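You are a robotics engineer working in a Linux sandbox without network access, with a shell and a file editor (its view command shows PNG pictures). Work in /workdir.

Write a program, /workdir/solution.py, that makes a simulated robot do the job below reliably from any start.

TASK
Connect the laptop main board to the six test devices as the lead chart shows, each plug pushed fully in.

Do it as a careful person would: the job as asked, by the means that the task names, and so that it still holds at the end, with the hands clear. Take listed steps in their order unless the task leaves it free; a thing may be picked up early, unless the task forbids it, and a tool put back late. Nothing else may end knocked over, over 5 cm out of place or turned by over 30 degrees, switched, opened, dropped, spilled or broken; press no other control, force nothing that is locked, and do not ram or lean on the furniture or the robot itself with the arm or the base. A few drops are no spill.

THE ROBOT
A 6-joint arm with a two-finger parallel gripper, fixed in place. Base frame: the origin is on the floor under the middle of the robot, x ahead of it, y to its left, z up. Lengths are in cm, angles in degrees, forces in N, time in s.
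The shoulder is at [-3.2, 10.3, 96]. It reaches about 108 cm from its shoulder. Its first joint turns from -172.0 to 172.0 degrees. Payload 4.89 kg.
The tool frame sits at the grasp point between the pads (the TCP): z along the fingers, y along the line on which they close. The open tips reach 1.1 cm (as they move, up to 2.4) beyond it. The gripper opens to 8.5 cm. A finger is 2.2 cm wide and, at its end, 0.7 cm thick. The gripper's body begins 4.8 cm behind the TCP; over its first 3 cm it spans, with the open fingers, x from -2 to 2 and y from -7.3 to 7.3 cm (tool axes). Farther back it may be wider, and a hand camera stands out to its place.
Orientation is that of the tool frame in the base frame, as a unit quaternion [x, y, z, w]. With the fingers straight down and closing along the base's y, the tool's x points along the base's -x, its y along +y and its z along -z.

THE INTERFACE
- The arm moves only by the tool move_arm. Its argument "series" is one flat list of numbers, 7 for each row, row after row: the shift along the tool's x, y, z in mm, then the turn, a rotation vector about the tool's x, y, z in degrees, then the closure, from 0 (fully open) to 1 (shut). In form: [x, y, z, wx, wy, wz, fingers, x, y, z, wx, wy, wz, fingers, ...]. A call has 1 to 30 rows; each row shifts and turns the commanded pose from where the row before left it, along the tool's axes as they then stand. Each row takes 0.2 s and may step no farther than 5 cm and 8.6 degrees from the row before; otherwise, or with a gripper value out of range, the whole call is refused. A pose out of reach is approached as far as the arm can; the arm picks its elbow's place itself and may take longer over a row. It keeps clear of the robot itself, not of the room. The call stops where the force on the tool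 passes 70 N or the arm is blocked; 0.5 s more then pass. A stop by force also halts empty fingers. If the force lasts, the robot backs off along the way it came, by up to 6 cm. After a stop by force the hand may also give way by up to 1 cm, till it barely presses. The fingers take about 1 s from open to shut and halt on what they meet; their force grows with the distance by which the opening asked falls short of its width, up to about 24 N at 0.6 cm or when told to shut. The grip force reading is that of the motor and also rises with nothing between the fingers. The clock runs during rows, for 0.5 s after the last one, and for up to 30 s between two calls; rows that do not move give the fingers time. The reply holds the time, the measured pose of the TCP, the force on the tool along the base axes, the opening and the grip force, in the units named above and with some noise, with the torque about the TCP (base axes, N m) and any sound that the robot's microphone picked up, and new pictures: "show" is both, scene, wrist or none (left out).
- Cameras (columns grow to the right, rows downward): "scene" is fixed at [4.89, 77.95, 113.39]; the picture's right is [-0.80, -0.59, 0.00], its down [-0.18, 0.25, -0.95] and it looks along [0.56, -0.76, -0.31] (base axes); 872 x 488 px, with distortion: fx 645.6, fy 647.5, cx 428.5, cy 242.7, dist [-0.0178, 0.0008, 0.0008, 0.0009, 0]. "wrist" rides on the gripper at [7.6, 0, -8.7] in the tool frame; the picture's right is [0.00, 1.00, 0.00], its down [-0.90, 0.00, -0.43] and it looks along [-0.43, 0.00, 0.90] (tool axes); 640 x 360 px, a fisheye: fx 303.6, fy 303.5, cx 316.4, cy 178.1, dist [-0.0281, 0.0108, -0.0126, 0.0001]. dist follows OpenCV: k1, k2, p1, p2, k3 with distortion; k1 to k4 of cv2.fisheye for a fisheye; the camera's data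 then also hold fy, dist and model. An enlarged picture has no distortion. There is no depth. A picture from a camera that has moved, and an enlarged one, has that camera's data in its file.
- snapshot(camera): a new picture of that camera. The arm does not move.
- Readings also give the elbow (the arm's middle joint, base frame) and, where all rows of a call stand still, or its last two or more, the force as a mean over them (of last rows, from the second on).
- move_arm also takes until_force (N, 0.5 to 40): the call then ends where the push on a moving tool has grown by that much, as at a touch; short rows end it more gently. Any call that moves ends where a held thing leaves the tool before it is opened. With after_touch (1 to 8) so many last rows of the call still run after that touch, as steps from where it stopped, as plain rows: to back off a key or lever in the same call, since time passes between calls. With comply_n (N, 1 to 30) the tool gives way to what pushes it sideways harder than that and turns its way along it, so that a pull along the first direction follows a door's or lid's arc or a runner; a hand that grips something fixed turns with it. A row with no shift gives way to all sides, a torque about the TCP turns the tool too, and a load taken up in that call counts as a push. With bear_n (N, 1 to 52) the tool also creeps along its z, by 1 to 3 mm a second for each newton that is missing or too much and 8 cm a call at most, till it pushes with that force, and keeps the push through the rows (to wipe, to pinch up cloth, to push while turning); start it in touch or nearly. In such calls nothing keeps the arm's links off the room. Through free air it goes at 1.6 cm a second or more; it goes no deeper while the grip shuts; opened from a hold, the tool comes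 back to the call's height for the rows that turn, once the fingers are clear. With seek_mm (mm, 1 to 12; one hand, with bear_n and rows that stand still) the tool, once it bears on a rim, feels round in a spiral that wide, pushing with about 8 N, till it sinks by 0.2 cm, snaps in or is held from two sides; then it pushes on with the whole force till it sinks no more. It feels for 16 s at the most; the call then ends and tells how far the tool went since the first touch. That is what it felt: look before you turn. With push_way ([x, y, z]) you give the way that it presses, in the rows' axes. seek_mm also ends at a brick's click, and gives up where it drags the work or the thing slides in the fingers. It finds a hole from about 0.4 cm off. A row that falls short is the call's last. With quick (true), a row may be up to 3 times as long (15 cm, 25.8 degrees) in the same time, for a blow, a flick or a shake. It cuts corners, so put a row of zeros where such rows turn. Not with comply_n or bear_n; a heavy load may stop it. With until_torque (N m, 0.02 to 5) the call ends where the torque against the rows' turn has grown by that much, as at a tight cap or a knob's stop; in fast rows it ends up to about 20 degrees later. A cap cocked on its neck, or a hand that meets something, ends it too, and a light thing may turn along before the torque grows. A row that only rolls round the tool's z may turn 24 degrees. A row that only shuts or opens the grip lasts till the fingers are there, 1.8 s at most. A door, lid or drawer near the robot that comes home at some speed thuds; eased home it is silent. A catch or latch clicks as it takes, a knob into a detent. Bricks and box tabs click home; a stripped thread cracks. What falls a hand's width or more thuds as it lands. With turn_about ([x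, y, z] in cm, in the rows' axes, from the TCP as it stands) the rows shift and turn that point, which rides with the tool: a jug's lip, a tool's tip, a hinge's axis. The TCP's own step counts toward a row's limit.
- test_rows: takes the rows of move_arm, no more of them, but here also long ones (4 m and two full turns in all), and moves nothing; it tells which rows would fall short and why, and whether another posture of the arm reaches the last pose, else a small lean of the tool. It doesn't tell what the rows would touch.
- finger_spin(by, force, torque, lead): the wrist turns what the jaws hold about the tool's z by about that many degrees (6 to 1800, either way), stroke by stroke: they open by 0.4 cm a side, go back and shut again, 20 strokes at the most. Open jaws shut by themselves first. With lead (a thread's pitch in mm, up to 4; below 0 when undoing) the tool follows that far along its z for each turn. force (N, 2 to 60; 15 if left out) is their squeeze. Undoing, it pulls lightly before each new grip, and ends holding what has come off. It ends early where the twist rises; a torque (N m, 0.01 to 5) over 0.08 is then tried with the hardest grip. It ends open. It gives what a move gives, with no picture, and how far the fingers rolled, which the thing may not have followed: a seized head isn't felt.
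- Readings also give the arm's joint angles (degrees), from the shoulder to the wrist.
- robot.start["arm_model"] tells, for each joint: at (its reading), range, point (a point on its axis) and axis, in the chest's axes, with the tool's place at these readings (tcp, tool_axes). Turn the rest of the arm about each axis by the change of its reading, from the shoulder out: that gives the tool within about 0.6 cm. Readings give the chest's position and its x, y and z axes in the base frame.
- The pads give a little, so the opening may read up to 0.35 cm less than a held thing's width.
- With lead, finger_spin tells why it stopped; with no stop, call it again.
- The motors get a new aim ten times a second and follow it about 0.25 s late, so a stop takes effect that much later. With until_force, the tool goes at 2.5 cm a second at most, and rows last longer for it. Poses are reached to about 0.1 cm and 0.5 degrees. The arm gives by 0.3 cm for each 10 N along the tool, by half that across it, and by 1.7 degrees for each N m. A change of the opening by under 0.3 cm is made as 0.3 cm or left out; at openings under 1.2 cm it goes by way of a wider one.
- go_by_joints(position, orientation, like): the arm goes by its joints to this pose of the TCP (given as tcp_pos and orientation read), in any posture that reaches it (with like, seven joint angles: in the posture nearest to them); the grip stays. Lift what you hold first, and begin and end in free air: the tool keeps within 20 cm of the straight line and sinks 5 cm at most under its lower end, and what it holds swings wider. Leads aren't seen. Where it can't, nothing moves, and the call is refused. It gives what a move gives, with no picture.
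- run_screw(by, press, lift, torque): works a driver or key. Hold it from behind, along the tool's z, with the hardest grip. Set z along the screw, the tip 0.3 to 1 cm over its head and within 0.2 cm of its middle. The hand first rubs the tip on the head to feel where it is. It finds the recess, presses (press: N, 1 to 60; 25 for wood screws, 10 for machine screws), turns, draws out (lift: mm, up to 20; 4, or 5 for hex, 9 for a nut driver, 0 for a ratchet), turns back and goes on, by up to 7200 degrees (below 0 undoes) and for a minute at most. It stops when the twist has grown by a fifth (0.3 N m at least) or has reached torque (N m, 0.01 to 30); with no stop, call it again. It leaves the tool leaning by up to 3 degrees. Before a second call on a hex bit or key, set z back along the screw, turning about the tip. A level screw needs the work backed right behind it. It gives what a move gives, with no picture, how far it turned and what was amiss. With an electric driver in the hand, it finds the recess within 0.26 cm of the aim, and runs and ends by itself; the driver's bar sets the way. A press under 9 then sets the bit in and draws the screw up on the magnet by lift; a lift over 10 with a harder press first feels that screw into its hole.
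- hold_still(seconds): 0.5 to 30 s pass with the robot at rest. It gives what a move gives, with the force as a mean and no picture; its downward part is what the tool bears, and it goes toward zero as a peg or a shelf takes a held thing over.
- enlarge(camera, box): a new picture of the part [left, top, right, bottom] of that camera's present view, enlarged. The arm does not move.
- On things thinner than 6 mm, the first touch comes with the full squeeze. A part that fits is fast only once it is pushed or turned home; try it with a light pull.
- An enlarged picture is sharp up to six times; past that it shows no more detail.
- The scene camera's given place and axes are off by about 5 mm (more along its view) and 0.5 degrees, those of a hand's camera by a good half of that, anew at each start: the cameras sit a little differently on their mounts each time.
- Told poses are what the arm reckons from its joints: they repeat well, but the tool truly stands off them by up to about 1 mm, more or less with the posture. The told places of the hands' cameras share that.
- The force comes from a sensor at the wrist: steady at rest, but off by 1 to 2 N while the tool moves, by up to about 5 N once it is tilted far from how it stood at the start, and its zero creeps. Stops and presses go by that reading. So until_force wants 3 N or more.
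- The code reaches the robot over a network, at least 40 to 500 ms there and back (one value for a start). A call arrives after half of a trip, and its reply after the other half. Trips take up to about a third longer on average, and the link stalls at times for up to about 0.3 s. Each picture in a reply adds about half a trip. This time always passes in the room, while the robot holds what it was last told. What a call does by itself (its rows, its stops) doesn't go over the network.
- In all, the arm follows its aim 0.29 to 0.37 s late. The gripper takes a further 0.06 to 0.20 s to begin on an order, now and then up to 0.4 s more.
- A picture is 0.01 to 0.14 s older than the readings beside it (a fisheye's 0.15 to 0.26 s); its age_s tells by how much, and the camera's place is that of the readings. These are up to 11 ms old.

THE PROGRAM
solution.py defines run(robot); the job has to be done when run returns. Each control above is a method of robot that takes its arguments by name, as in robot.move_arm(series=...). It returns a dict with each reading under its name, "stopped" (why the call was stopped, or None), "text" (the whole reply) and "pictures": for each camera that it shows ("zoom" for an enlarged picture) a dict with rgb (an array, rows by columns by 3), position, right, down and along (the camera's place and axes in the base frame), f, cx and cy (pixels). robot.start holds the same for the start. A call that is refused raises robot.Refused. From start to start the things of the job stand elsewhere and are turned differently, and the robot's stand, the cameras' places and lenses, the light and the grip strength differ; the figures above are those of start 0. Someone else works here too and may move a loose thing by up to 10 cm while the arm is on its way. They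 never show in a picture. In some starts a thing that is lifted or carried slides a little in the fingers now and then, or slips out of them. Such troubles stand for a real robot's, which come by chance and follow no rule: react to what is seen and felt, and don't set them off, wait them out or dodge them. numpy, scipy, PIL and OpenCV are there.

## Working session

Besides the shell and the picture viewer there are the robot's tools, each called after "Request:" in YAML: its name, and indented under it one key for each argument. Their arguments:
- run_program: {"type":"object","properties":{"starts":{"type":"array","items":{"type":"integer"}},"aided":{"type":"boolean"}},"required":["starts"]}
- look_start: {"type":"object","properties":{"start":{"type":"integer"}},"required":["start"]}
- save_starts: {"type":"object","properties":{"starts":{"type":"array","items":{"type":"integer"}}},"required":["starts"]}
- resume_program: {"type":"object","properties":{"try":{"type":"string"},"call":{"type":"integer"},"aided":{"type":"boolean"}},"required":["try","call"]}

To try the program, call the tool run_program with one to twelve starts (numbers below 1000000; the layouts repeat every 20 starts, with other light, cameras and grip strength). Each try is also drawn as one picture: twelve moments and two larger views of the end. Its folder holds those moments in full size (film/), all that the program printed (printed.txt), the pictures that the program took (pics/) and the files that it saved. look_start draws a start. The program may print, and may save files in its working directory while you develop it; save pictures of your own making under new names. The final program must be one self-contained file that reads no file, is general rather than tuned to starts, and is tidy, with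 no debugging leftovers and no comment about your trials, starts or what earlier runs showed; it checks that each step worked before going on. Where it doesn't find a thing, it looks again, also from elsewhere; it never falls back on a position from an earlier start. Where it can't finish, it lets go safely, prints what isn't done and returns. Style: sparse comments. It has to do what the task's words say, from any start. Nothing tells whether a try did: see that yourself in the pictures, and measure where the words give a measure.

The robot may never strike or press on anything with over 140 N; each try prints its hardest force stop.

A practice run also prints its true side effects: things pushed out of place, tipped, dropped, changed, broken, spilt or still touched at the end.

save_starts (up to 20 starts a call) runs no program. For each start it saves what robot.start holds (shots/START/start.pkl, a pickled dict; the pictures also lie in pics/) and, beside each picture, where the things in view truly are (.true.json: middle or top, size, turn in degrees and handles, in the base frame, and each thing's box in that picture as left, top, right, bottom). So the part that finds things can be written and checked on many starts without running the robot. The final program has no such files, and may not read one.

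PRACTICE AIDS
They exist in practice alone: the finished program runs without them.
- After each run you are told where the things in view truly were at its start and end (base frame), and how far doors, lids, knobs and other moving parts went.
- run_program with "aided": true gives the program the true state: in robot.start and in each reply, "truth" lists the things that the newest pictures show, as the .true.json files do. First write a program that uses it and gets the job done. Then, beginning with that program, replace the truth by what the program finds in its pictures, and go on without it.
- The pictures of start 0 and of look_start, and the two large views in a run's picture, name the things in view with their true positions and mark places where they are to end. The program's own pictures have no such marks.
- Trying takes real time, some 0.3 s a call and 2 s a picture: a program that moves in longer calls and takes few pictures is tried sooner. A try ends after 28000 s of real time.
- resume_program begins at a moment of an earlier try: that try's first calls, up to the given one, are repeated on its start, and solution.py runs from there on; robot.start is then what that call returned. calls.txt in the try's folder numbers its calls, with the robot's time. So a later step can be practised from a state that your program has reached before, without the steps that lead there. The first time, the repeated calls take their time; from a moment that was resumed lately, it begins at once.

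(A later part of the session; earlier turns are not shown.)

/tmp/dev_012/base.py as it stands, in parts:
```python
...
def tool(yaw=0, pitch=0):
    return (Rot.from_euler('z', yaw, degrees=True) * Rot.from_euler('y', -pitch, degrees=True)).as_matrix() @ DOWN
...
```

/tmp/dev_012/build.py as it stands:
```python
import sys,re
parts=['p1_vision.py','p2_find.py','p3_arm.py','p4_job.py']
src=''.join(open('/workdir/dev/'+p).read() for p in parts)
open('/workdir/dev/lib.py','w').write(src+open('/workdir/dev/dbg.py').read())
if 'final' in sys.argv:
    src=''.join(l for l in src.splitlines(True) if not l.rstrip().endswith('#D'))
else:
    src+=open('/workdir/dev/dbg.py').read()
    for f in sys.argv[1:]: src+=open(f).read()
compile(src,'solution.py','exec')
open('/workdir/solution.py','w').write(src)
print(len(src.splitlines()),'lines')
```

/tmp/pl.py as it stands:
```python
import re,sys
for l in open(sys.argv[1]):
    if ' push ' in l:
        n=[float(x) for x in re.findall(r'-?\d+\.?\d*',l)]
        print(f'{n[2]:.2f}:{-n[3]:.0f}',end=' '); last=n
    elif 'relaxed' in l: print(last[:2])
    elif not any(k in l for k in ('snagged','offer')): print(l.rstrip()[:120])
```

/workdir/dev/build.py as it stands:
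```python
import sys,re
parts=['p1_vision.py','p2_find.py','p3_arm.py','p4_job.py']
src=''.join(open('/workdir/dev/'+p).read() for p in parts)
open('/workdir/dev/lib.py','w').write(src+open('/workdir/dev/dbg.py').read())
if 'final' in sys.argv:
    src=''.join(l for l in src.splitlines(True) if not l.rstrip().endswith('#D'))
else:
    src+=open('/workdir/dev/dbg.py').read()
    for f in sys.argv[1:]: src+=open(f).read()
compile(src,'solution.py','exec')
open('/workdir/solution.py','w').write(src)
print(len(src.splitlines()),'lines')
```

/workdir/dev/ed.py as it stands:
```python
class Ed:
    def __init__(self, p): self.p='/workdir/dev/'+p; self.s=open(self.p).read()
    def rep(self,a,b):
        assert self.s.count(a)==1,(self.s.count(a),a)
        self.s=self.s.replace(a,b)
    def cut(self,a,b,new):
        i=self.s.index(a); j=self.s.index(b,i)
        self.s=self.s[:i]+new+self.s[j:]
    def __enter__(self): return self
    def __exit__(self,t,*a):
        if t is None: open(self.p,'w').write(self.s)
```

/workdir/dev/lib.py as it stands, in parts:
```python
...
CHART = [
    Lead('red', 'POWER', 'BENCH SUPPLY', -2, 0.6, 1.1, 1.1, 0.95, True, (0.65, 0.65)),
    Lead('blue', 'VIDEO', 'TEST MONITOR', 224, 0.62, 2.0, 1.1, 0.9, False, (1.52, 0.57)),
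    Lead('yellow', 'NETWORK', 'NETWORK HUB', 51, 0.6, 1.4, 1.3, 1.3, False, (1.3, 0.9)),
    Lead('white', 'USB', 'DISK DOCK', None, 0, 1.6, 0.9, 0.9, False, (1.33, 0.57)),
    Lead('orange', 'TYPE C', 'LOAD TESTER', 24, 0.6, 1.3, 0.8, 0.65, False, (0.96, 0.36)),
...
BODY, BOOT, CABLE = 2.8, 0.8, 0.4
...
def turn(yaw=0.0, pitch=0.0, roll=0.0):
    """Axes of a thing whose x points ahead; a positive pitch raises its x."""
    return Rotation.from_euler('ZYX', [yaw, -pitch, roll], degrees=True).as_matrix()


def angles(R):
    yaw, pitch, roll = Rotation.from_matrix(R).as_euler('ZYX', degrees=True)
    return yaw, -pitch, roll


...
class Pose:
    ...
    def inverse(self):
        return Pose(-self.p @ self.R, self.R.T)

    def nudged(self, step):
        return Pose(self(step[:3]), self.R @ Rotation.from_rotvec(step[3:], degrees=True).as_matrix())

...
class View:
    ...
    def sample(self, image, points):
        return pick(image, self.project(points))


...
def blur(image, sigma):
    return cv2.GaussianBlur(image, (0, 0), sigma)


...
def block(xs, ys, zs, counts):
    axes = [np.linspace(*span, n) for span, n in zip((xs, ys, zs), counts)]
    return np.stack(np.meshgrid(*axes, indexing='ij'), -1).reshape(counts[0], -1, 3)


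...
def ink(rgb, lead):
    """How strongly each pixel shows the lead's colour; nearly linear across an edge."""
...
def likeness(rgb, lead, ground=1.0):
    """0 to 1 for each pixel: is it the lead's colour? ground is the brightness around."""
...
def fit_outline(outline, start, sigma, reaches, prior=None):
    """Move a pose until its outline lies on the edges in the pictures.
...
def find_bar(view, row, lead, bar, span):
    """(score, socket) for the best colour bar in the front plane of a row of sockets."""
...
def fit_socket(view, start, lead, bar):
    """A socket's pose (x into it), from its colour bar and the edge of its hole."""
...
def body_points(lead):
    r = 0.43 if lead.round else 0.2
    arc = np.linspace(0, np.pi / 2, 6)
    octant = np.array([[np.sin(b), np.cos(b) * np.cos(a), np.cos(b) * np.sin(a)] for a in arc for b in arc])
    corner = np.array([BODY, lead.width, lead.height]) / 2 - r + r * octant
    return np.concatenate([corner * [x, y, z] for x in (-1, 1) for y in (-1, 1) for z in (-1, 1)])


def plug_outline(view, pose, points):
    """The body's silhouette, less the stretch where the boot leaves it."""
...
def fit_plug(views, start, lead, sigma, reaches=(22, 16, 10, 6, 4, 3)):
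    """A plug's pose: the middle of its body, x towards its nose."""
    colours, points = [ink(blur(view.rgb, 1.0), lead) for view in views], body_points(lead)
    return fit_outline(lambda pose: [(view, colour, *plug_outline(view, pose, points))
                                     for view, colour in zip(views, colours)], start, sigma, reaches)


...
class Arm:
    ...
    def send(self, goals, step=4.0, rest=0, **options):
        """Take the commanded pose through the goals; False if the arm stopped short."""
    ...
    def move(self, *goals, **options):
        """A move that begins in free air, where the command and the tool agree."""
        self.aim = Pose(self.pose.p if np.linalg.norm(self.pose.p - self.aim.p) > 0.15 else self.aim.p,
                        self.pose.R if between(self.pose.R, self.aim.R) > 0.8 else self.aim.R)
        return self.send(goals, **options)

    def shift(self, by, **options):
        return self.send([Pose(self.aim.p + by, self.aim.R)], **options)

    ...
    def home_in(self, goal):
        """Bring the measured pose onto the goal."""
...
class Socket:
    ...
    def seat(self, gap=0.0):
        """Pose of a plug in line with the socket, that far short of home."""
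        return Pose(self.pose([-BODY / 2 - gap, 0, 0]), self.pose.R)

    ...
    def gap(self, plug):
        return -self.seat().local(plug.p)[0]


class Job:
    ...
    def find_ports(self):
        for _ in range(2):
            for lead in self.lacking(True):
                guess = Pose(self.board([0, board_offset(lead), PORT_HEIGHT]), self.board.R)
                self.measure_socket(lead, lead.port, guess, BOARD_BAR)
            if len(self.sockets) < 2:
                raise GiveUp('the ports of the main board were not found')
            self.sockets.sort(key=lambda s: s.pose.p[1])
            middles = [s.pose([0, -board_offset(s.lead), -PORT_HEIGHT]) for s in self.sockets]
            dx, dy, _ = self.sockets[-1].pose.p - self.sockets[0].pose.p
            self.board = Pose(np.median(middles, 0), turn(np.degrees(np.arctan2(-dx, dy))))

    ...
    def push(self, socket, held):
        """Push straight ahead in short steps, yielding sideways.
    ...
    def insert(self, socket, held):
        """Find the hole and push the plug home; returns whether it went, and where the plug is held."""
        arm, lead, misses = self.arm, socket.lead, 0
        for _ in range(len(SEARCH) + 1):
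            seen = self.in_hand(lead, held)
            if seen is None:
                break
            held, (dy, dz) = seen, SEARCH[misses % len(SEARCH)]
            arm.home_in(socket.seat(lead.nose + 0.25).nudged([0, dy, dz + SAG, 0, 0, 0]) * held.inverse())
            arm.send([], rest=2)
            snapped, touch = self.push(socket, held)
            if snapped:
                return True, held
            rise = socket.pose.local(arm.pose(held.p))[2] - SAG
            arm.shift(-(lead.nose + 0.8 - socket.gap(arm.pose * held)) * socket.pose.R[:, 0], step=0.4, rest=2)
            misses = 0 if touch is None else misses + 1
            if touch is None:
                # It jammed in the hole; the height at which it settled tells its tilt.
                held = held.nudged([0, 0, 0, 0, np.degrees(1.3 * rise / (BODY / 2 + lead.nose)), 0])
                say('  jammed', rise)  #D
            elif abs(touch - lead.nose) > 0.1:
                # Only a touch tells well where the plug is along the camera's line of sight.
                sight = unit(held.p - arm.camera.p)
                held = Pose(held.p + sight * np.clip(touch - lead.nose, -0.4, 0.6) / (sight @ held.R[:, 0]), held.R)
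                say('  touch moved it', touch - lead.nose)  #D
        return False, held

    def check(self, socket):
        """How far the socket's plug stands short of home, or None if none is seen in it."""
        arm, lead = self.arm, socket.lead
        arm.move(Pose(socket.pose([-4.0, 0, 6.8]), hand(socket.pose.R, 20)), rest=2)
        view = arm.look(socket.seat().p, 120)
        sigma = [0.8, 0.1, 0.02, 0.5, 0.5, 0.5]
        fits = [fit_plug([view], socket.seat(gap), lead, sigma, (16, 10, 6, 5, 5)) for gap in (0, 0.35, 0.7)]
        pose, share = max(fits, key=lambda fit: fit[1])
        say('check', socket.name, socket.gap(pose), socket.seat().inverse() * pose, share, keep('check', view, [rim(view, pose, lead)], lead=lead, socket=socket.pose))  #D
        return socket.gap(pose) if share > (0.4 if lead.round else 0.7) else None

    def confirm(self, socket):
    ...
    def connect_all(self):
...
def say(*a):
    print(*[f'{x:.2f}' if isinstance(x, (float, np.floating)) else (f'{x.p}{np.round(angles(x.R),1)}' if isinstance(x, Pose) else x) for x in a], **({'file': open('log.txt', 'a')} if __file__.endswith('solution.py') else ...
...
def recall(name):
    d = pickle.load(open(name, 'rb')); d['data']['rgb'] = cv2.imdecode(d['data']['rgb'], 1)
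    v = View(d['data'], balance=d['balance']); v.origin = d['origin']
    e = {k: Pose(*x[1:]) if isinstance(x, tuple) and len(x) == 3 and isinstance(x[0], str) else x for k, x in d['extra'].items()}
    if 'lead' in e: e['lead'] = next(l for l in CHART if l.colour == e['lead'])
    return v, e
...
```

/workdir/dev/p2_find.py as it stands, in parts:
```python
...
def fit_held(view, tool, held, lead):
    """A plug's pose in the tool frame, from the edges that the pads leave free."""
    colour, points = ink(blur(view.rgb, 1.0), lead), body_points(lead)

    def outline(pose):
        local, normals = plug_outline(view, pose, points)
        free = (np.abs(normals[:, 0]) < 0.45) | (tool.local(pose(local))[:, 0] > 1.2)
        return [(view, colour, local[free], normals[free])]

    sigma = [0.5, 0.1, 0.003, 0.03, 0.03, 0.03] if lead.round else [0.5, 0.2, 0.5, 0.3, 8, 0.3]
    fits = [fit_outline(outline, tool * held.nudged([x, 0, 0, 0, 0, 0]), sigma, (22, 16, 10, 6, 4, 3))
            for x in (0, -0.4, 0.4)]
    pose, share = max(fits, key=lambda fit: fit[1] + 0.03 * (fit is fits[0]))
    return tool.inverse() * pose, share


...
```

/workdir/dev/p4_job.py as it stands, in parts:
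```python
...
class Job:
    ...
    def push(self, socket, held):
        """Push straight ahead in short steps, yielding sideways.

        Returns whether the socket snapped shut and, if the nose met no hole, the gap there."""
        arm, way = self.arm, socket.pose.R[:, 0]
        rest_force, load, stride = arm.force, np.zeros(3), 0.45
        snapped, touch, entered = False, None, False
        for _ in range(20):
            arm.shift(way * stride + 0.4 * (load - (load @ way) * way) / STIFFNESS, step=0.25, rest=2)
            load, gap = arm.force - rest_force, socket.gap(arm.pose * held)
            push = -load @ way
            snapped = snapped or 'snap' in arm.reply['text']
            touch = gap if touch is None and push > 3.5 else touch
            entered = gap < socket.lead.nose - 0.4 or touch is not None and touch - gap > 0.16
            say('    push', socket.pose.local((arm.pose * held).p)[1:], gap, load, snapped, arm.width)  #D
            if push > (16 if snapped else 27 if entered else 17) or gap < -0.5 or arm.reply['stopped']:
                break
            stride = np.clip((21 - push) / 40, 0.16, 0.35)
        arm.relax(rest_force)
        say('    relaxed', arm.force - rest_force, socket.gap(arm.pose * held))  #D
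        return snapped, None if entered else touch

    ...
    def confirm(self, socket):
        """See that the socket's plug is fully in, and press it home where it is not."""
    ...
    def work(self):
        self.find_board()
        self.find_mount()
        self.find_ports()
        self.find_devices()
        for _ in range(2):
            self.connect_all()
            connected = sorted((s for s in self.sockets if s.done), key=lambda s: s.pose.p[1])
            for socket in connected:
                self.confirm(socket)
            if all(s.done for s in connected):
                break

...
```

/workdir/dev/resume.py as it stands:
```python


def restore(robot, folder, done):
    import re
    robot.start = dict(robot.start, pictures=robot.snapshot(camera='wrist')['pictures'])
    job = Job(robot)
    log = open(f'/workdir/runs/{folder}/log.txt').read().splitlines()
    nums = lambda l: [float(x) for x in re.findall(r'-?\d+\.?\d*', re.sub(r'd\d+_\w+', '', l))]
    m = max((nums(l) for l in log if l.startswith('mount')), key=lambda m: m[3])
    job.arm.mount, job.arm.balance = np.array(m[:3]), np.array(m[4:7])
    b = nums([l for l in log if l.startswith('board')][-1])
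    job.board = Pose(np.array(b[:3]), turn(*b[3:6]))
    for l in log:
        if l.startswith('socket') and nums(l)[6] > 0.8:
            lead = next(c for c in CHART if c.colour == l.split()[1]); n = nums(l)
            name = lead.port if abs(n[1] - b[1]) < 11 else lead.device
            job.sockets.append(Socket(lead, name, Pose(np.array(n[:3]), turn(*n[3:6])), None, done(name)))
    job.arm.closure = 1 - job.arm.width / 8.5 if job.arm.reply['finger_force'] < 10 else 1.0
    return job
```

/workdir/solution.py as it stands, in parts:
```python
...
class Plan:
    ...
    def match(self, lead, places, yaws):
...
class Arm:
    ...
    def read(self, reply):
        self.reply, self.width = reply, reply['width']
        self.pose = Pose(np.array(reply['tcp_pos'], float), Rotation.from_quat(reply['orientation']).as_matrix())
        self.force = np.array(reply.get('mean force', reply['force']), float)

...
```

View /workdir/v/a.png

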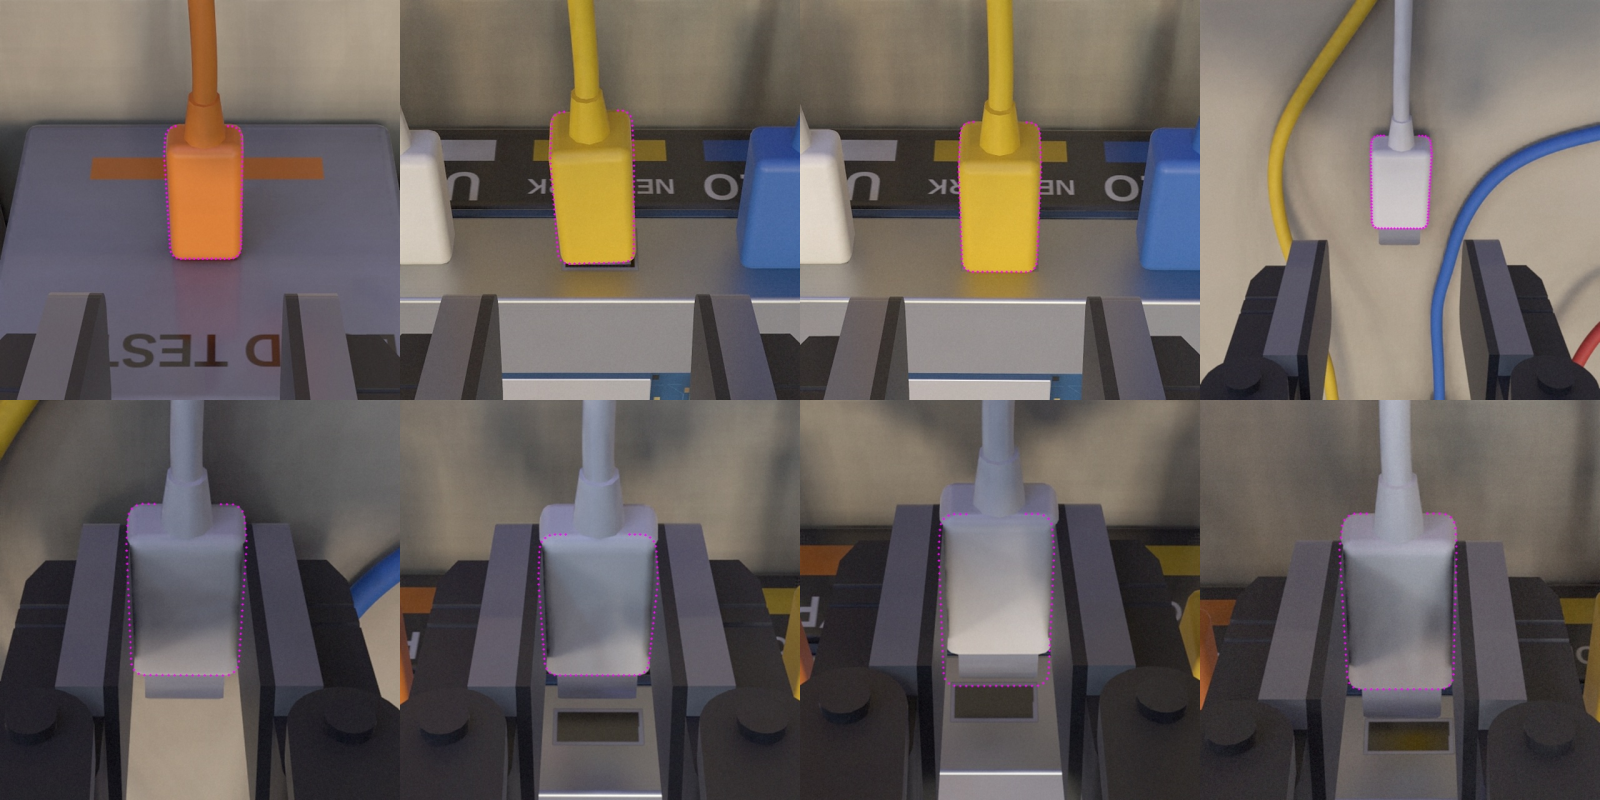

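```bash
cd /workdir && awk '/offer/{o[++n]=$0} /=====/{if($0~/NETWORK y|TYPE C|VIDEO|AUDIO/){for(i=1;i<=n;i++) if(o[i]~/USB|NETWORK \[|TYPE C|VIDEO|AUDIO/) print o[i]}; print; n=0}' runs/022_start4513/log.txt | cut -c1-120 | head -32; awk '/===== USB white t 317/{p=1} p' runs/022_start4513/log.txt | head -10 | cut -c1-130; cat > /tmp/c7.py <<'EOF'
import sys,glob,re; sys.path.insert(0,'dev')
from lib import *
from multiprocessing import Pool
cv2.setNumThreads(1)
def chk(f):
    v,e=recall(f)
    if 'socket' in e: pose=e['socket']
    else:
        _,st=find_bar(v,e['start'],e['lead'],e['bar'],(-1.6,1.6)); pose,_=fit_socket(v,st,e['lead'],e['bar'])
    s=Socket(e['lead'],'',pose,None); lead=e['lead']
    fits = [fit_plug([v], s.seat(gap), lead, [0.8, 0.1, 0.02, 0.5, 0.5, 0.5], (16,10,6,5,5)) for gap in (0, 0.35, 0.7)]
    pose, share = max(fits, key=lambda fit: fit[1])
    top=pose(block((-1.1,1.1),(-0.3*lead.width,0.3*lead.width),(lead.height/2,)*2,(12,5,1)))
    return lead.colour,[share]+[v.sample(likeness(blur(v.rgb,1.5),lead,g),top).mean() for g in (1,0.8,0.6)]
with Pool(8) as pool:
    pos=pool.map(chk,sorted(glob.glob('runs/0[12][692]_start*/d*_check.pkl')))
    neg=pool.map(chk,sorted(glob.glob('runs/0[12][692]_start*/d*_socket.pkl')))
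for l in CHART:
    r=np.array([x for c,x in pos if c==l.colour]); n=np.array([x for c,x in neg if c==l.colour])
    print(l.colour,len(r),'in: min',r.min(0),'empty: max',n.max(0))
print(chk('runs/018_start40/d014_check.pkl'),chk('runs/018_start40/d016_check.pkl'))
EOF
python3 /tmp/c7.py
```

```text
===== POWER red t 47.10
  offer VIDEO [72.02 22.5  74.61][ 0.1 -0.   0. ] score 0.97 cramped 0.00 buries 0.00
  offer NETWORK [74.43 16.51 74.61][ 0.1 -0.   0. ] score 0.97 cramped 0.00 buries 0.59
  offer USB [64.67 18.8  74.61][14.1 -0.   0. ] score 0.93 cramped 0.00 buries 1.82
  offer TYPE C [72.08 11.05 74.61][-23.9  -0.    0. ] score 0.96 cramped 0.00 buries 0.06
  offer AUDIO [64.08  9.7  74.61][ 6.1 -0.   0. ] score 0.94 cramped 0.00 buries 0.00
===== VIDEO blue t 94.30
  offer NETWORK [74.33 16.51 74.61][ 0.1 -0.   0. ] score 0.97 cramped 0.00 buries 0.59
  offer USB [64.67 18.8  74.61][14.1 -0.   0. ] score 0.93 cramped 0.00 buries 1.78
  offer TYPE C [72.08 11.05 74.61][-23.9  -0.    0. ] score 0.96 cramped 0.00 buries 0.04
  offer AUDIO [64.18  9.65 74.61][ 4.1 -0.   0. ] score 0.94 cramped 0.00 buries 0.00
===== AUDIO green t 141.90
  offer NETWORK [74.33 16.51 74.61][ 0.1 -0.   0. ] score 0.97 cramped 0.00 buries 0.58
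  offer USB [64.62 18.8  74.61][12.1 -0.   0. ] score 0.92 cramped 0.00 buries 1.78
  offer TYPE C [72.13 11.05 74.61][-23.9  -0.    0. ] score 0.96 cramped 0.00 buries 0.00
===== TYPE C orange t 195.00
  offer NETWORK [74.33 16.51 74.61][ 0.1 -0.   0. ] score 0.97 cramped 0.01 buries 0.59
  offer USB [64.67 18.8  74.61][12.1 -0.   0. ] score 0.92 cramped 0.00 buries 1.78
===== NETWORK yellow t 240.80
===== USB white t 288.60
===== USB white t 317.30
===== USB white t 343.80
===== TEST MONITOR blue t 374.80
===== DISK DOCK white t 421.10
===== BENCH SUPPLY red t 466.70
===== LOAD TESTER orange t 513.80
===== TEST SPEAKER green t 558.80
===== NETWORK HUB yellow t 610.00
===== USB white t 662.40
===== USB white t 317.30
  approach (13, np.float64(-0.0))
inspect [69.23 15.45 74.51][ 2.1 -0.   0. ] -> [68.73 15.51 74.63][-0.7 -2.9  0.4] 0.84 d063_look d064_look
  room [0.74 0.   0.5  0.5 ] [0.74 0.   0.85 0.   0.73 0.   0.77 0.  ]
  down [0.11 0.   0.05] [0.7 0.2 1.5] 2.60
  grip 1.61 40.20 [ 0.29 -0.88  4.99]
  at grip [ 0.58 -0.06 -0.12][ 0.2  4.5 -0.3] 0.87 d065_grip
  snagged? 0.03
STOP stopped in row 8: the held thing left the tool; the commanded pose is now the measured one [66.   15.55 81.63] [-1.  -0.1 -1.
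d066_plan d067_plan d068_plan
red 156 in: min [0.61 0.96 0.96 0.96] empty: max [0.24 0.21 0.21 0.21]
blue 156 in: min [0.86 1.   1.   1.  ] empty: max [0.63 0.48 0.48 0.48]
yellow 157 in: min [0.77 1.   1.   1.  ] empty: max [0.36 0.41 0.41 0.41]
white 155 in: min [0.87 0.65 1.   1.  ] empty: max [0.64 0.24 0.25 0.3 ]
orange 154 in: min [0.7 1.  1.  1. ] empty: max [0.29 0.17 0.17 0.17]
green 155 in: min [0.88 0.97 0.97 0.97] empty: max [0.16 0.17 0.17 0.17]
('red', [0.10256410390138626, np.float32(0.2240084), np.float32(0.2240084), np.float32(0.2240084)]) ('white', [0.47174614667892456, np.float32(0.16325179), np.float32(0.16666667), np.float32(0.16666667)])
```

```bash
cd /workdir && python3 - <<'EOF'
import sys; sys.path.insert(0,'dev')
from ed import Ed
with Ed('p4_job.py') as e:
    e.rep("""        return socket.gap(pose) if share > (0.4 if lead.round else 0.7) else None
""", """        top = pose(block((-1.1, 1.1), (-0.3 * lead.width, 0.3 * lead.width), (lead.height / 2,) * 2, (12, 5, 1)))
        filled = view.sample(likeness(blur(view.rgb, 1.5), lead, 0.7), top).mean()
        return socket.gap(pose) if share > 0.4 and filled > 0.65 else None
""")
    e.rep("""                held = held.nudged([0, 0, 0, 0, np.degrees(1.3 * rise / (BODY / 2 + lead.nose)), 0])
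""", """                tilt = np.degrees(0.75 * rise / (BODY / 2 + lead.nose)) + np.copysign(2.2, rise)
                held = held.nudged([0, 0, 0, 0, tilt, 0])
""")
    e.rep("""        for _ in range(2):
            self.connect_all()""", """        for _ in range(3):
            self.connect_all()""")
EOF
python3 dev/build.py; cat > /tmp/c8.py <<'EOF'
import sys,glob,re; sys.path.insert(0,'dev')
from lib import *
from multiprocessing import Pool
cv2.setNumThreads(1)
def one(f):
    view,e=recall(f); lead,tool,held=e['lead'],e['tool'],e['held']
    if lead.round: return None
    colour, points = ink(blur(view.rgb, 1.0), lead), body_points(lead)
    def outline(pose):
        local, normals = plug_outline(view, pose, points)
        free = (np.abs(normals[:, 0]) < 0.45) | (tool.local(pose(local))[:, 0] > 1.2)
        return [(view, colour, local[free], normals[free])]
    out=[]
    for x,reaches in ((0,(8,6,4,3)),(0,(22,16,10,6,4,3)),(-.4,(22,16,10,6,4,3)),(.4,(22,16,10,6,4,3))):
        p,s=fit_outline(outline, tool * held.nudged([x, 0, 0, 0, 0, 0]), [0.5, 0.2, 0.5, 0.3, 8, 0.3], reaches)
        d=(tool*held).inverse()*p; out.append([d.p[0],d.p[2],angles(d.R)[1],s])
    return f,lead.colour,np.array(out)
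with Pool(8) as pool:
    res=[r for r in pool.map(one,sorted(glob.glob('runs/0[12][6792]_start*/d*_hand.pkl'))) if r]
pickle.dump(res,open('/tmp/held.pkl','wb'))
print(len(res))
for f,c,o in res:
    k=1+np.argmax(o[1:,3]+[.03,0,0])
    if abs(o[k,0])>0.17 or abs(o[k,2])>4.5 or o[0,3]<0.8: print(f[5:-9],c,*o)
EOF
python3 /tmp/c8.py
```

```text
1141 lines
443
012_start15/d030 blue [ 0.24 -0.1   2.71  1.  ] [ 0.24 -0.1   2.67  1.  ] [0.11 0.01 1.24 1.  ] [ 0.2  -0.07  2.22  1.  ]
012_start16/d036 white [-0.02 -0.03 -0.64  0.87] [-0.01 -0.05 -0.41  0.8 ] [-0.12  0.06 -1.43  0.81] [0.35 0.3  4.65 0.86]
012_start16/d072 white [-0.04  0.11 -0.13  0.64] [0.01 0.06 0.4  0.66] [ 0.06 -0.51  3.78  0.19] [  0.46  -0.02 -12.56   0.7 ]
012_start17/d072 white [ 0.13 -0.06  1.28  0.87] [ 0.13 -0.06  1.25  0.87] [0.01 0.05 0.15 0.88] [ 0.21 -0.13  2.01  0.91]
012_start9/d024 blue [ 0.04 -0.05 -0.25  0.27] [-0.06  0.02 -3.62  0.28] [-0.17 -0.29 -4.09  0.38] [0.52 0.25 3.76 0.38]
012_start9/d025 blue [ 0.04 -0.04 -2.84  0.25] [-0.13 -0.    2.38  0.41] [-0.43 -0.03 -1.85  0.26] [0.44 0.38 7.84 0.41]
012_start9/d026 blue [-0.02  0.03  1.29  0.32] [ 0.07  0.01 -0.59  0.21] [-0.25 -0.19 -8.56  0.5 ] [0.39 0.38 6.53 0.38]
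012_start9/d027 blue [ 0.06 -0.04 -2.52  0.19] [ 0.14  0.07 -2.82  0.21] [ -0.32  -0.08 -10.38   0.48] [0.53 0.18 2.3  0.52]
012_start9/d028 blue [ 0.09 -0.16  0.34  0.28] [ 0.07 -0.17 -1.39  0.41] [-0.43 -0.02  0.91  0.37] [ 0.75 -0.05  1.74  0.48]
012_start9/d029 blue [-0.06  0.04  1.94  0.41] [-0.06  0.06  0.58  0.57] [-0.45  0.06 -1.67  0.24] [0.4  0.39 7.7  0.32]
012_start9/d030 blue [ 0.05 -0.02 -2.05  0.36] [-0.31  0.07 -1.03  0.47] [-0.31 -0.08  0.17  0.3 ] [ 0.75 -0.07  1.49  0.48]
012_start9/d031 blue [ 0.07  0.   -1.6   0.37] [0.01 0.12 1.61 0.42] [-0.4  -0.05 -3.41  0.39] [ 0.45  0.16 -1.38  0.5 ]
012_start9/d073 blue [ 0.18 -0.13  2.16  1.  ] [ 0.19 -0.14  2.25  1.  ] [ 0.04 -0.01  0.56  1.  ] [ 0.24 -0.19  2.88  1.  ]
012_start9/d079 yellow [ 0.2  -0.13  2.77  1.  ] [ 0.18 -0.11  2.49  1.  ] [0.01 0.05 0.08 1.  ] [ 0.25 -0.17  3.45  1.  ]
016_start23/d060 white [ 0.17 -0.11  2.01  0.97] [ 0.18 -0.11  2.09  0.97] [-0.38 -0.06 -3.82  0.4 ] [  0.55  -0.12 -11.13   0.78]
016_start23/d100 orange [0.07 0.04 1.59 1.  ] [ 0.18 -0.05  2.5   1.  ] [-0.    0.11  0.82  1.  ] [ 0.28 -0.15  3.54  1.  ]
016_start24/d030 blue [-0.2  0.1  0.5  1. ] [ 0.02 -0.1   3.23  0.94] [-0.3   0.19 -0.84  1.  ] [ 0.49  0.06 -1.59  0.67]
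016_start24/d038 orange [ 0.19 -0.26  1.7   1.  ] [ 0.2  -0.26  1.72  1.  ] [ 0.06 -0.14  0.51  1.  ] [ 0.48  0.16 -0.32  0.17]
016_start27/d111 yellow [ 0.47 -0.34  3.35  0.22] [ 0.71 -0.71 -2.29  1.  ] [-0.44  0.14  3.64  0.39] [ 0.76 -0.76 -1.44  1.  ]
016_start28/d111 yellow [-0.09 -0.3  -2.89  0.22] [ 0.78 -0.73 -2.3   0.94] [ 0.82 -0.76 -1.81  1.  ] [ 0.8  -0.74 -2.03  1.  ]
016_start31/d086 white [ 0.18 -0.17  1.56  1.  ] [ 0.18 -0.17  1.56  1.  ] [ 0.1  -0.09  0.8   1.  ] [ 0.46  0.14 -0.08  0.73]
016_start32/d108 yellow [ 0.21 -0.15  2.46  1.  ] [ 0.21 -0.15  2.43  1.  ] [ 0.13 -0.07  1.16  1.  ] [ 0.29 -0.22  3.56  1.  ]
016_start34/d020 yellow [-0.05  0.01  3.13  0.3 ] [0.06 0.15 0.7  1.  ] [-0.39  0.26  2.05  0.25] [0.22 0.01 2.89 1.  ]
016_start34/d050 blue [ 0.13 -0.13  1.88  1.  ] [ 0.19 -0.18  2.52  1.  ] [ 0.05 -0.05  0.9   1.  ] [0.37 0.09 1.23 0.53]
016_start34/d064 white [ 0.18 -0.13  1.38  1.  ] [ 0.18 -0.13  1.38  1.  ] [ 0.14 -0.09  0.96  1.  ] [ 0.55  0.07 -1.16  0.75]
017_start49/d108 white [-0.    0.03 -0.91  0.77] [-0.    0.03 -0.92  0.77] [-0.02  0.04 -1.04  0.79] [0.37 0.13 2.71 0.66]
017_start53/d020 blue [ 0.2  -0.13  1.84  1.  ] [ 0.21 -0.14  1.92  1.  ] [ 0.08 -0.02  0.53  1.  ] [ 0.19 -0.13  1.74  1.  ]
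017_start57/d052 white [0.   0.08 0.98 0.96] [ 0.21 -0.1   2.94  0.95] [-0.65  0.18  2.98  0.41] [ 0.28 -0.16  3.6   1.  ]
017_start59/d028 blue [ 0.03 -0.07  4.54  1.  ] [ 0.04 -0.08  4.69  1.  ] [-0.05 -0.    3.5   1.  ] [ 0.5   0.08 -0.87  0.86]
017_start69/d052 blue [-0.07  0.04  2.28  0.13] [ 0.24  0.14 -3.85  1.  ] [-0.09 -0.02 -3.14  0.19] [ 0.55 -0.14 -0.9   1.  ]
017_start74/d062 white [-0.21  0.21 -4.84  0.38] [0.26 0.11 3.33 1.  ] [-0.4   0.16 -1.59  0.33] [0.36 0.02 4.5  1.  ]
017_start94/d060 white [-0.02 -0.03 -0.3   0.21] [0.24 0.06 5.32 1.  ] [-0.41 -0.03  9.06  0.23] [0.3  0.01 5.94 1.  ]
019_start101/d028 blue [ 0.21 -0.09  1.6   1.  ] [ 0.21 -0.09  1.56  1.  ] [0.08 0.04 0.02 1.  ] [ 0.2  -0.08  1.51  1.  ]
019_start108/d092 orange [ 0.17 -0.1   2.47  1.  ] [ 0.18 -0.11  2.48  1.  ] [ 0.1  -0.03  1.68  1.  ] [ 0.17 -0.1   2.4   1.  ]
019_start110/d036 yellow [ 0.16 -0.08  1.12  1.  ] [ 0.17 -0.09  1.27  1.  ] [ 0.07 -0.    0.01  1.  ] [ 0.23 -0.14  2.03  1.  ]
019_start112/d108 yellow [ 0.18 -0.14  2.83  1.  ] [ 0.17 -0.13  2.69  1.  ] [ 0.09 -0.05  1.56  1.  ] [ 0.21 -0.16  3.24  1.  ]
019_start114/d060 white [ 0.01 -0.05 -1.18  0.12] [0.18 0.12 4.72 0.97] [-0.68  0.28  4.41  0.27] [0.28 0.02 5.87 0.97]
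022_start1200/d052 yellow [ 0.19 -0.13  2.56  1.  ] [ 0.18 -0.11  2.38  1.  ] [-0.01  0.05  0.02  1.  ] [ 0.24 -0.17  3.18  1.  ]
022_start2305/d044 white [ 0.16 -0.11  0.99  0.99] [ 0.27 -0.22  2.13  0.99] [ 0.02  0.02 -0.41  1.  ] [  0.57  -0.17 -12.3    0.77]
022_start3409/d036 orange [ 0.15 -0.1   1.35  1.  ] [ 0.19 -0.14  1.78  1.  ] [ 0.09 -0.05  0.77  1.  ] [ 0.35 -0.05 -9.51  0.76]
022_start3409/d052 blue [-0.01  0.02  0.57  0.06] [ 0.39 -0.05 -0.07  1.  ] [-0.24  0.07 -0.14  0.14] [ 0.48 -0.13  0.96  1.  ]
022_start4513/d052 yellow [ 0.18 -0.19  2.63  1.  ] [ 0.19 -0.2   2.7   1.  ] [-0.   -0.03  0.19  1.  ] [ 0.48  0.14 -0.51  0.17]
022_start6716/d020 yellow [ 0.17 -0.05 -0.18  1.  ] [ 0.25 -0.11  0.6   1.  ] [ 0.08  0.03 -1.29  1.  ] [ 0.27 -0.13  0.88  1.  ]
022_start6716/d036 white [ 0.3  -0.19  2.32  1.  ] [ 0.34 -0.22  2.65  1.  ] [-0.76  0.38  4.2   0.33] [ 0.34 -0.22  2.66  1.  ]
022_start7817/d052 white [ 0.14 -0.07  1.78  0.91] [0.04 0.02 0.87 0.92] [0.02 0.04 0.6  0.92] [  0.35   0.05 -12.84   0.99]
022_start7817/d053 white [-0.05  0.03  1.82  0.68] [0.09 0.17 1.26 0.91] [-0.36  0.01 -2.23  0.84] [0.26 0.01 3.13 0.95]
022_start9034/d060 white [-0.38  0.35 -1.38  0.42] [0.18 0.09 5.37 1.  ] [-0.3   0.01  5.05  0.37] [ 0.3  -0.03  6.9   0.95]
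```

```bash
cd /workdir && python3 - <<'EOF'
import sys; sys.path.insert(0,'dev')
from ed import Ed
with Ed('p2_find.py') as e:
    e.rep("fit[1] + 0.03 * (fit is fits[0])", "fit[1] + 0.15 * (fit is fits[0])")
EOF
awk '$2>527 && $2<548 && $4=="enlarge"' runs/022_start8919/calls.txt | tr '\n' ';'; cat > /tmp/r3.py <<'EOF'


def run(robot):
    job = restore(robot, '022_start8919', lambda n: n not in ('TEST SPEAKER',))
    arm = job.arm
    _, e = recall('/workdir/runs/022_start8919/d108_hand.pkl')
    s = next(s for s in job.sockets if s.name == 'TEST SPEAKER')
    s.pose, held0, lead = recall('/workdir/runs/022_start8919/d114_check.pkl')[1]['socket'], e['held'], s.lead
    arm.closure = 1.0
    for yaw, pitch in ((0, 0), (0, 2.5), (0, -2.5), (2, 0), (-2, 0)):
        tip = Pose(np.array([BODY / 2 + 1.0, 0, 0]), np.eye(3))
        goal = s.seat(lead.nose + 0.25).nudged([0, 0, 0.04, 0, 0, 0]) * tip * Pose(np.zeros(3), turn(yaw, pitch)) * tip.inverse()
        arm.home_in(goal * held0.inverse())
        arm.send([], rest=2)
        say('=== yaw, pitch', yaw, pitch, arm.pose * held0)
        job.push(s, held0)
        arm.shift(-(lead.nose + 1.0) * s.pose.R[:, 0], step=0.4, rest=2)
    arm.move(s.seat(lead.nose + 0.8) * held0.inverse(), step=1, rest=2)
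    say(job.insert(s, held0)[0])
EOF
python3 dev/build.py dev/resume.py /tmp/r3.py
```

```text
406 527.5 s enlarge;409 531.8 s enlarge;411 533.4 s enlarge;415 538.5 s enlarge;418 546.8 s enlarge;1179 lines
```

Request:
resume_program:
  try: "022_start8919"
  call: 418

```text
start 8919: the program ran to its end; ended at 671 s after 95 calls; force stops 0; side effects: tr green lead b is still touched; picture: runs/023_start8919/film.png
truly, at the start (base frame, cm): red test lead middle [78.1, 25.5, 74.3]; red plug middle [85.4, 23.8, 74.5], turned -71.0 degrees; red plug middle [82.8, 31.3, 74.5], turned -71.0 degrees; blue test lead middle [69.2, 26.9, 74.2]; blue plug middle [80.4, 17.8, 74.5], turned -85.0 degrees; blue plug middle [78.5, 38.0, 74.5], turned -85.0 degrees; yellow test lead middle [61.9, 29.5, 73.0]; yellow plug middle [75.1, 12.6, 74.6], turned -92.0 degrees; yellow plug middle [76.5, 45.2, 74.6], turned -92.0 degrees; white test lead middle [70.8, -4.8, 74.2]; white plug middle [86.3, 10.1, 74.4], turned -95.0 degrees; white plug middle [83.2, -22.4, 74.4], turned -95.0 degrees; orange test lead middle [73.8, -5.9, 74.2]; orange plug middle [84.5, 3.7, 74.4], turned -93.0 degrees; orange plug middle [83.5, -16.5, 74.4], turned -93.0 degrees; green test lead middle [70.2, 0.7, 74.6]
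truly, at the end (base frame, cm): red test lead middle [81.4, 25.2, 77.2]; red plug middle [87.7, 21.2, 77.6], turned -90.0 degrees; blue test lead middle [77.6, 27.7, 75.6]; blue plug middle [87.7, 17.5, 77.6], turned -90.0 degrees; blue plug middle [87.7, 37.9, 77.6], turned -90.0 degrees; yellow test lead middle [73.6, 29.7, 75.1]; yellow plug middle [87.9, 14.0, 77.6], turned -90.0 degrees; yellow plug middle [87.8, 46.6, 77.5], turned -90.0 degrees; white test lead middle [73.6, -5.3, 75.2]; white plug middle [87.7, 10.4, 77.6], turned -90.0 degrees; white plug middle [87.6, -22.3, 77.6], turned -90.0 degrees; orange test lead middle [77.6, -3.3, 75.6]; orange plug middle [87.5, 6.7, 77.6], turned -90.0 degrees; orange plug middle [87.5, -13.5, 77.6], turned -90.0 degrees; green test lead middle [81.4, -0.8, 77.2]; green plug middle [87.9, 3.2, 77.6], turned -90.0 degrees
```

```bash
cd /workdir && python3 /tmp/pl.py runs/023_start8919/log.txt
```

```text
=== yaw, pitch 0 0 [85.96 -4.78 77.62][-0.  -0.1 -0.2]
1.19:0 0.93:3 0.57:3 0.44:9 0.34:17 0.31:20 -0.08:14 -0.07:19 [-0.01, 0.02]
=== yaw, pitch 0 2.50 [85.93 -4.84 77.55][ 0.3  2.4 -0.2]
1.20:-1 0.93:3 0.57:3 0.43:10 0.34:14 0.02:9 -0.10:15 -0.11:23 [-0.01, -0.04]
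=== yaw, pitch 0 -2.50 [85.96 -4.81 77.75][ 0.2 -2.4  0.1]
1.26:-1 0.93:3 0.78:7 0.56:11 0.55:21 0.54:24 0.53:29 [-0.02, 0.17]
=== yaw, pitch 2 0 [85.92 -4.91 77.59][2.  0.1 0. ]
1.19:0 0.96:3 0.64:3 0.54:13 0.49:17 0.43:21 0.35:26 0.33:27 [-0.08, 0.06]
=== yaw, pitch -2 0 [85.95 -4.75 77.62][-1.8  0.1 -0. ]
1.22:-0 0.99:3 0.61:4 0.50:10 0.42:18 0.36:21 0.31:25 0.30:29 [0.06, 0.08]
  in hand [-0.11  0.01 -0.  ][-0.  0.  0.] 1.00 d001_hand
1.17:-0 0.96:4 0.58:3 0.45:8 0.10:9 -0.08:13 -0.07:20 [-0.0, 0.06]
True
```

```bash
cd /workdir && python3 - <<'EOF'
import sys; sys.path.insert(0,'dev')
from ed import Ed
with Ed('p4_job.py') as e:
    e.rep("""            connected = sorted((s for s in self.sockets if s.done), key=lambda s: s.pose.p[1])
            for socket in connected:
                self.confirm(socket)
""", """            connected = [s for s in self.sockets if s.done]
            for socket in sorted(self.sockets, key=lambda s: s.pose.p[1]):
                self.confirm(socket)
""")
EOF
python3 dev/build.py final && awk 'length>120{print FNR": "length}' solution.py; python3 - <<'EOF'
import ast,re,collections,builtins
src=open('/workdir/solution.py').read(); t=ast.parse(src)
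names=collections.Counter(re.findall(r'[A-Za-z_]\w*',src))
for n in ast.walk(t):
    if isinstance(n,(ast.FunctionDef,ast.ClassDef)) and names[n.name]<2 and not n.name.startswith('__'): print('unused def',n.name)
    if isinstance(n,ast.FunctionDef):
        st={x.id for x in ast.walk(n) if isinstance(x,ast.Name) and isinstance(x.ctx,ast.Store)}|{a.arg for a in n.args.args}
        ld={x.id for x in ast.walk(n) if isinstance(x,ast.Name) and isinstance(x.ctx,ast.Load)}
        if st-ld-{'_','self'}: print('unused in',n.name,st-ld-{'_','self'})
top={x.id for n in t.body if isinstance(n,ast.Assign) for x in ast.walk(n) if isinstance(x,ast.Name) and isinstance(x.ctx,ast.Store)}
print([k for k in top if names[k]<2])
alln={x.id for x in ast.walk(t) if isinstance(x,ast.Name) and isinstance(x.ctx,ast.Store)}|{n.name for n in ast.walk(t) if isinstance(n,(ast.FunctionDef,ast.ClassDef))}|{a.arg for a in ast.walk(t) if isinstance(a,ast.arg)}|{a.asname or a.name for a in ast.walk(t) if isinstance(a,ast.alias)}|set(dir(builtins))|{'reason'}
print('undefined',{x.id for x in ast.walk(t) if isinstance(x,ast.Name)}-alln)
EOF
grep -n "say(\|keep(\|open(\|#D\|pickle" solution.py; grep -n "#" solution.py | cut -c1-130; sed -n '/def check/,$p' solution.py
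```

```text
1077 lines
unused def run
[]
undefined set()
37:# Colour bar under a socket: width, height, distance below the socket.
42:# ---------------------------------------------------------------- geometry
93:# ---------------------------------------------------------------- pictures
234:# ---------------------------------------------------------------- the hand camera's mount
271:# ---------------------------------------------------------------- the board and the devices
355:# ---------------------------------------------------------------- plugs
500:# ---------------------------------------------------------------- the arm
589:# ---------------------------------------------------------------- the job
592:# Outermost points of the hand, with its fingers nearly shut, and of its camera.
595:# Where to look from (board axes), how plug-like a thing must be, and how many tries a socket gets.
599:# Where to aim (sideways, up) after so many pushes that found no hole.
636:        self.mirages = []  # (lead, place) of what looked like a loose plug but gave no grasp
642:    # ------------------------------------------------------------ finding the rig
713:    # ------------------------------------------------------------ choosing a plug
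748:            # Once plugged in, a lead hangs over whatever lies in front of its socket.
765:    # ------------------------------------------------------------ picking it up
934:    # ------------------------------------------------------------ plugging it in
988:                # It jammed in the hole; the height at which it settled tells its tilt.
992:                # Only a touch tells well where the plug is along the camera's line of sight.
    def check(self, socket):
        """How far the socket's plug stands short of home, or None if none is seen in it."""
        arm, lead = self.arm, socket.lead
        arm.move(Pose(socket.pose([-4.0, 0, 6.8]), hand(socket.pose.R, 20)), rest=2)
        view = arm.look(socket.seat().p, 120)
        sigma = [0.8, 0.1, 0.02, 0.5, 0.5, 0.5]
        fits = [fit_plug([view], socket.seat(gap), lead, sigma, (16, 10, 6, 5, 5)) for gap in (0, 0.35, 0.7)]
        pose, share = max(fits, key=lambda fit: fit[1])
        top = pose(block((-1.1, 1.1), (-0.3 * lead.width, 0.3 * lead.width), (lead.height / 2,) * 2, (12, 5, 1)))
        filled = view.sample(likeness(blur(view.rgb, 1.5), lead, 0.7), top).mean()
        return socket.gap(pose) if share > 0.4 and filled > 0.65 else None

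    def confirm(self, socket):
        """See that the socket's plug is fully in, and press it home where it is not."""
        lead, gap = socket.lead, self.check(socket)
        for _ in range(2):
            if gap is None or gap < 0.15:
                break
            plug = socket.seat(gap)
            held = self.close_on(lead, plug, self.straddle(lead, plug, 13), lead.width + 1.0)
            if held is not None:
                self.push(socket, held)
                self.let_go(lead)
            gap = self.check(socket)
        socket.done = gap is not None and gap < 0.3

    def connect(self, socket, plug):
        held = self.pick_up(socket, plug)
        if held is None:
            return
        home = self.carry(socket, held)
        if home:
            home, held = self.insert(socket, held)
        if home:
            self.let_go(socket.lead)
            self.confirm(socket)
        else:
            self.put_down(socket.lead, held, PORT_HEIGHT + 1.2)

    def connect_all(self):
        for places, least, patience in ROUNDS:
            self.mirages = []
            while not all(s.done for s in self.sockets):
                offers = [o for o in self.survey(places, least) if o[0].tries < patience]
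                if not offers or len(self.mirages) > 12:
                    break
                self.connect(*offers[0])

    def work(self):
        self.find_board()
        self.find_mount()
        self.find_ports()
        self.find_devices()
        for _ in range(3):
            self.connect_all()
            connected = [s for s in self.sockets if s.done]
            for socket in sorted(self.sockets, key=lambda s: s.pose.p[1]):
                self.confirm(socket)
            if all(s.done for s in connected):
                break

    def withdraw(self):
        """Let go of whatever is held and lift the hand clear."""
        arm = self.arm
        if arm.closure == 1:
            arm.grip(arm.width + 1.0)
        arm.move(backed(arm.pose, HOVER), step=1.5)
        if self.board:
            arm.move(self.over(-15, 0, 22, 0))


def run(robot):
    job = Job(robot)
    for step in (job.work, job.withdraw):
        try:
            step()
        except (GiveUp, robot.Refused) as reason:
            print('Stopped:', reason)
    done = {s.name for s in job.sockets if s.done}
    missing = [name for lead in CHART for name in (lead.port, lead.device) if name not in done]
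    print('Not connected: ' + ', '.join(missing) if missing else 'All twelve plugs are in.')
```

```bash
cd /workdir && cp solution.py /tmp/final_candidate.py; python3 - <<'EOF'
import glob,re,numpy as np
D=[];G=[]
for log in sorted(glob.glob('runs/0[12][792]_start*/log.txt')):
    if '012' in log[:9]: continue
    first={}
    for l in open(log):
        m=re.match(r'check (.*?) (-?\d\.\d+) ',l)
        if m:
            n,g=m.group(1),float(m.group(2)); G.append(g)
            if n in first:
                D.append(g-first[n])
                if g-first[n]>0.08 or g>0.08: print(log[5:-8],n,first[n],g)
            else:
                first[n]=g
                if g>0.08: print(log[5:-8],n,'first',g)
print(len(D),np.percentile(D,[0,1,10,50,90,99,100]),np.percentile(G,[0,1,10,50,90,99,100]))
EOF
grep -B12 "check NETWORK HUB" runs/022_start8919/log.txt | head -13 | cut -c1-100
```

```text
019_start122 AUDIO -0.04 0.07
022_start4513 NETWORK -0.06 0.26
022_start8919 TEST MONITOR first 0.1
022_start8919 NETWORK HUB first 0.09
022_start8919 TEST MONITOR 0.1 0.09
022_start8919 NETWORK HUB 0.09 0.14
022_start9034 NETWORK -0.11 -0.02
432 [-0.1    -0.0669 -0.03    0.      0.03    0.0669  0.32  ] [-0.16 -0.13 -0.09 -0.04  0.01  0.06  0.26]
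  at grip [ 0.08  0.   -0.02][ 0.2  0.7 -0.3] 0.99 d083_grip
  snagged? 0.00
  in hand [ 0.12 -0.01 -0.16][0.  4.4 0. ] 1.00 d084_hand
  snagged? 0.00
    push [-0.02  0.04] 1.17 [-2.39 -0.19 -0.77] False 1.40
    push [ 0.03 -0.09] 0.99 [-6.    0.54 -1.57] False 1.40
    push [ 0.01 -0.07] 0.74 [-10.07   0.03  -0.44] False 1.40
    push [ 0.03 -0.05] 0.63 [-15.39  -1.28   0.26] False 1.40
    push [ 0.03 -0.03] 0.57 [-18.    -1.     0.61] False 1.40
    push [ 0.05 -0.03] 0.50 [-20.92  -2.55   1.96] False 1.40
    push [ 0.04 -0.02] 0.08 [-19.25  -1.03   0.97] True 1.40
    relaxed [-0.51  0.4  -0.48] 0.08
check NETWORK HUB 0.09 [-0.09  0.01 -0.01][ 0.   0.3 -0.1] 0.95 d085_check
```

```bash
cd /workdir && python3 - <<'EOF'
import sys; sys.path.insert(0,'dev')
from ed import Ed
with Ed('p4_job.py') as e:
    e.rep("""        snapped, touch, entered = False, None, False
""", """        snapped, touch, entered, gap = False, None, False, np.inf
""")
    e.rep("""            load, gap = arm.force - rest_force, socket.gap(arm.pose * held)
""", """            load, before, gap = arm.force - rest_force, gap, socket.gap(arm.pose * held)
""")
    e.rep("""            if push > (16 if snapped else 27 if entered else 17) or gap < -0.5 or arm.reply['stopped']:
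                break
""", """            home = snapped and push > 16 and before - gap < 0.05
            if home or push > (27 if entered else 17) or gap < -0.5 or arm.reply['stopped']:
                break
""")
    e.rep("if gap is None or gap < 0.15:", "if gap is None or gap < 0.12:")
EOF
sed -n '/    def push/,/    def in_hand/p' dev/p4_job.py; python3 dev/build.py
```

```text
    def push(self, socket, held):
        """Push straight ahead in short steps, yielding sideways.

        Returns whether the socket snapped shut and, if the nose met no hole, the gap there."""
        arm, way = self.arm, socket.pose.R[:, 0]
        rest_force, load, stride = arm.force, np.zeros(3), 0.45
        snapped, touch, entered, gap = False, None, False, np.inf
        for _ in range(20):
            arm.shift(way * stride + 0.4 * (load - (load @ way) * way) / STIFFNESS, step=0.25, rest=2)
            load, before, gap = arm.force - rest_force, gap, socket.gap(arm.pose * held)
            push = -load @ way
            snapped = snapped or 'snap' in arm.reply['text']
            touch = gap if touch is None and push > 3.5 else touch
            entered = gap < socket.lead.nose - 0.4 or touch is not None and touch - gap > 0.16
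            say('    push', socket.pose.local((arm.pose * held).p)[1:], gap, load, snapped, arm.width)  #D
            home = snapped and push > 16 and before - gap < 0.05
            if home or push > (27 if entered else 17) or gap < -0.5 or arm.reply['stopped']:
                break
            stride = np.clip((21 - push) / 40, 0.16, 0.35)
        arm.relax(rest_force)
        say('    relaxed', arm.force - rest_force, socket.gap(arm.pose * held))  #D
        return snapped, None if entered else touch

    def in_hand(self, lead, held):
1142 lines
```

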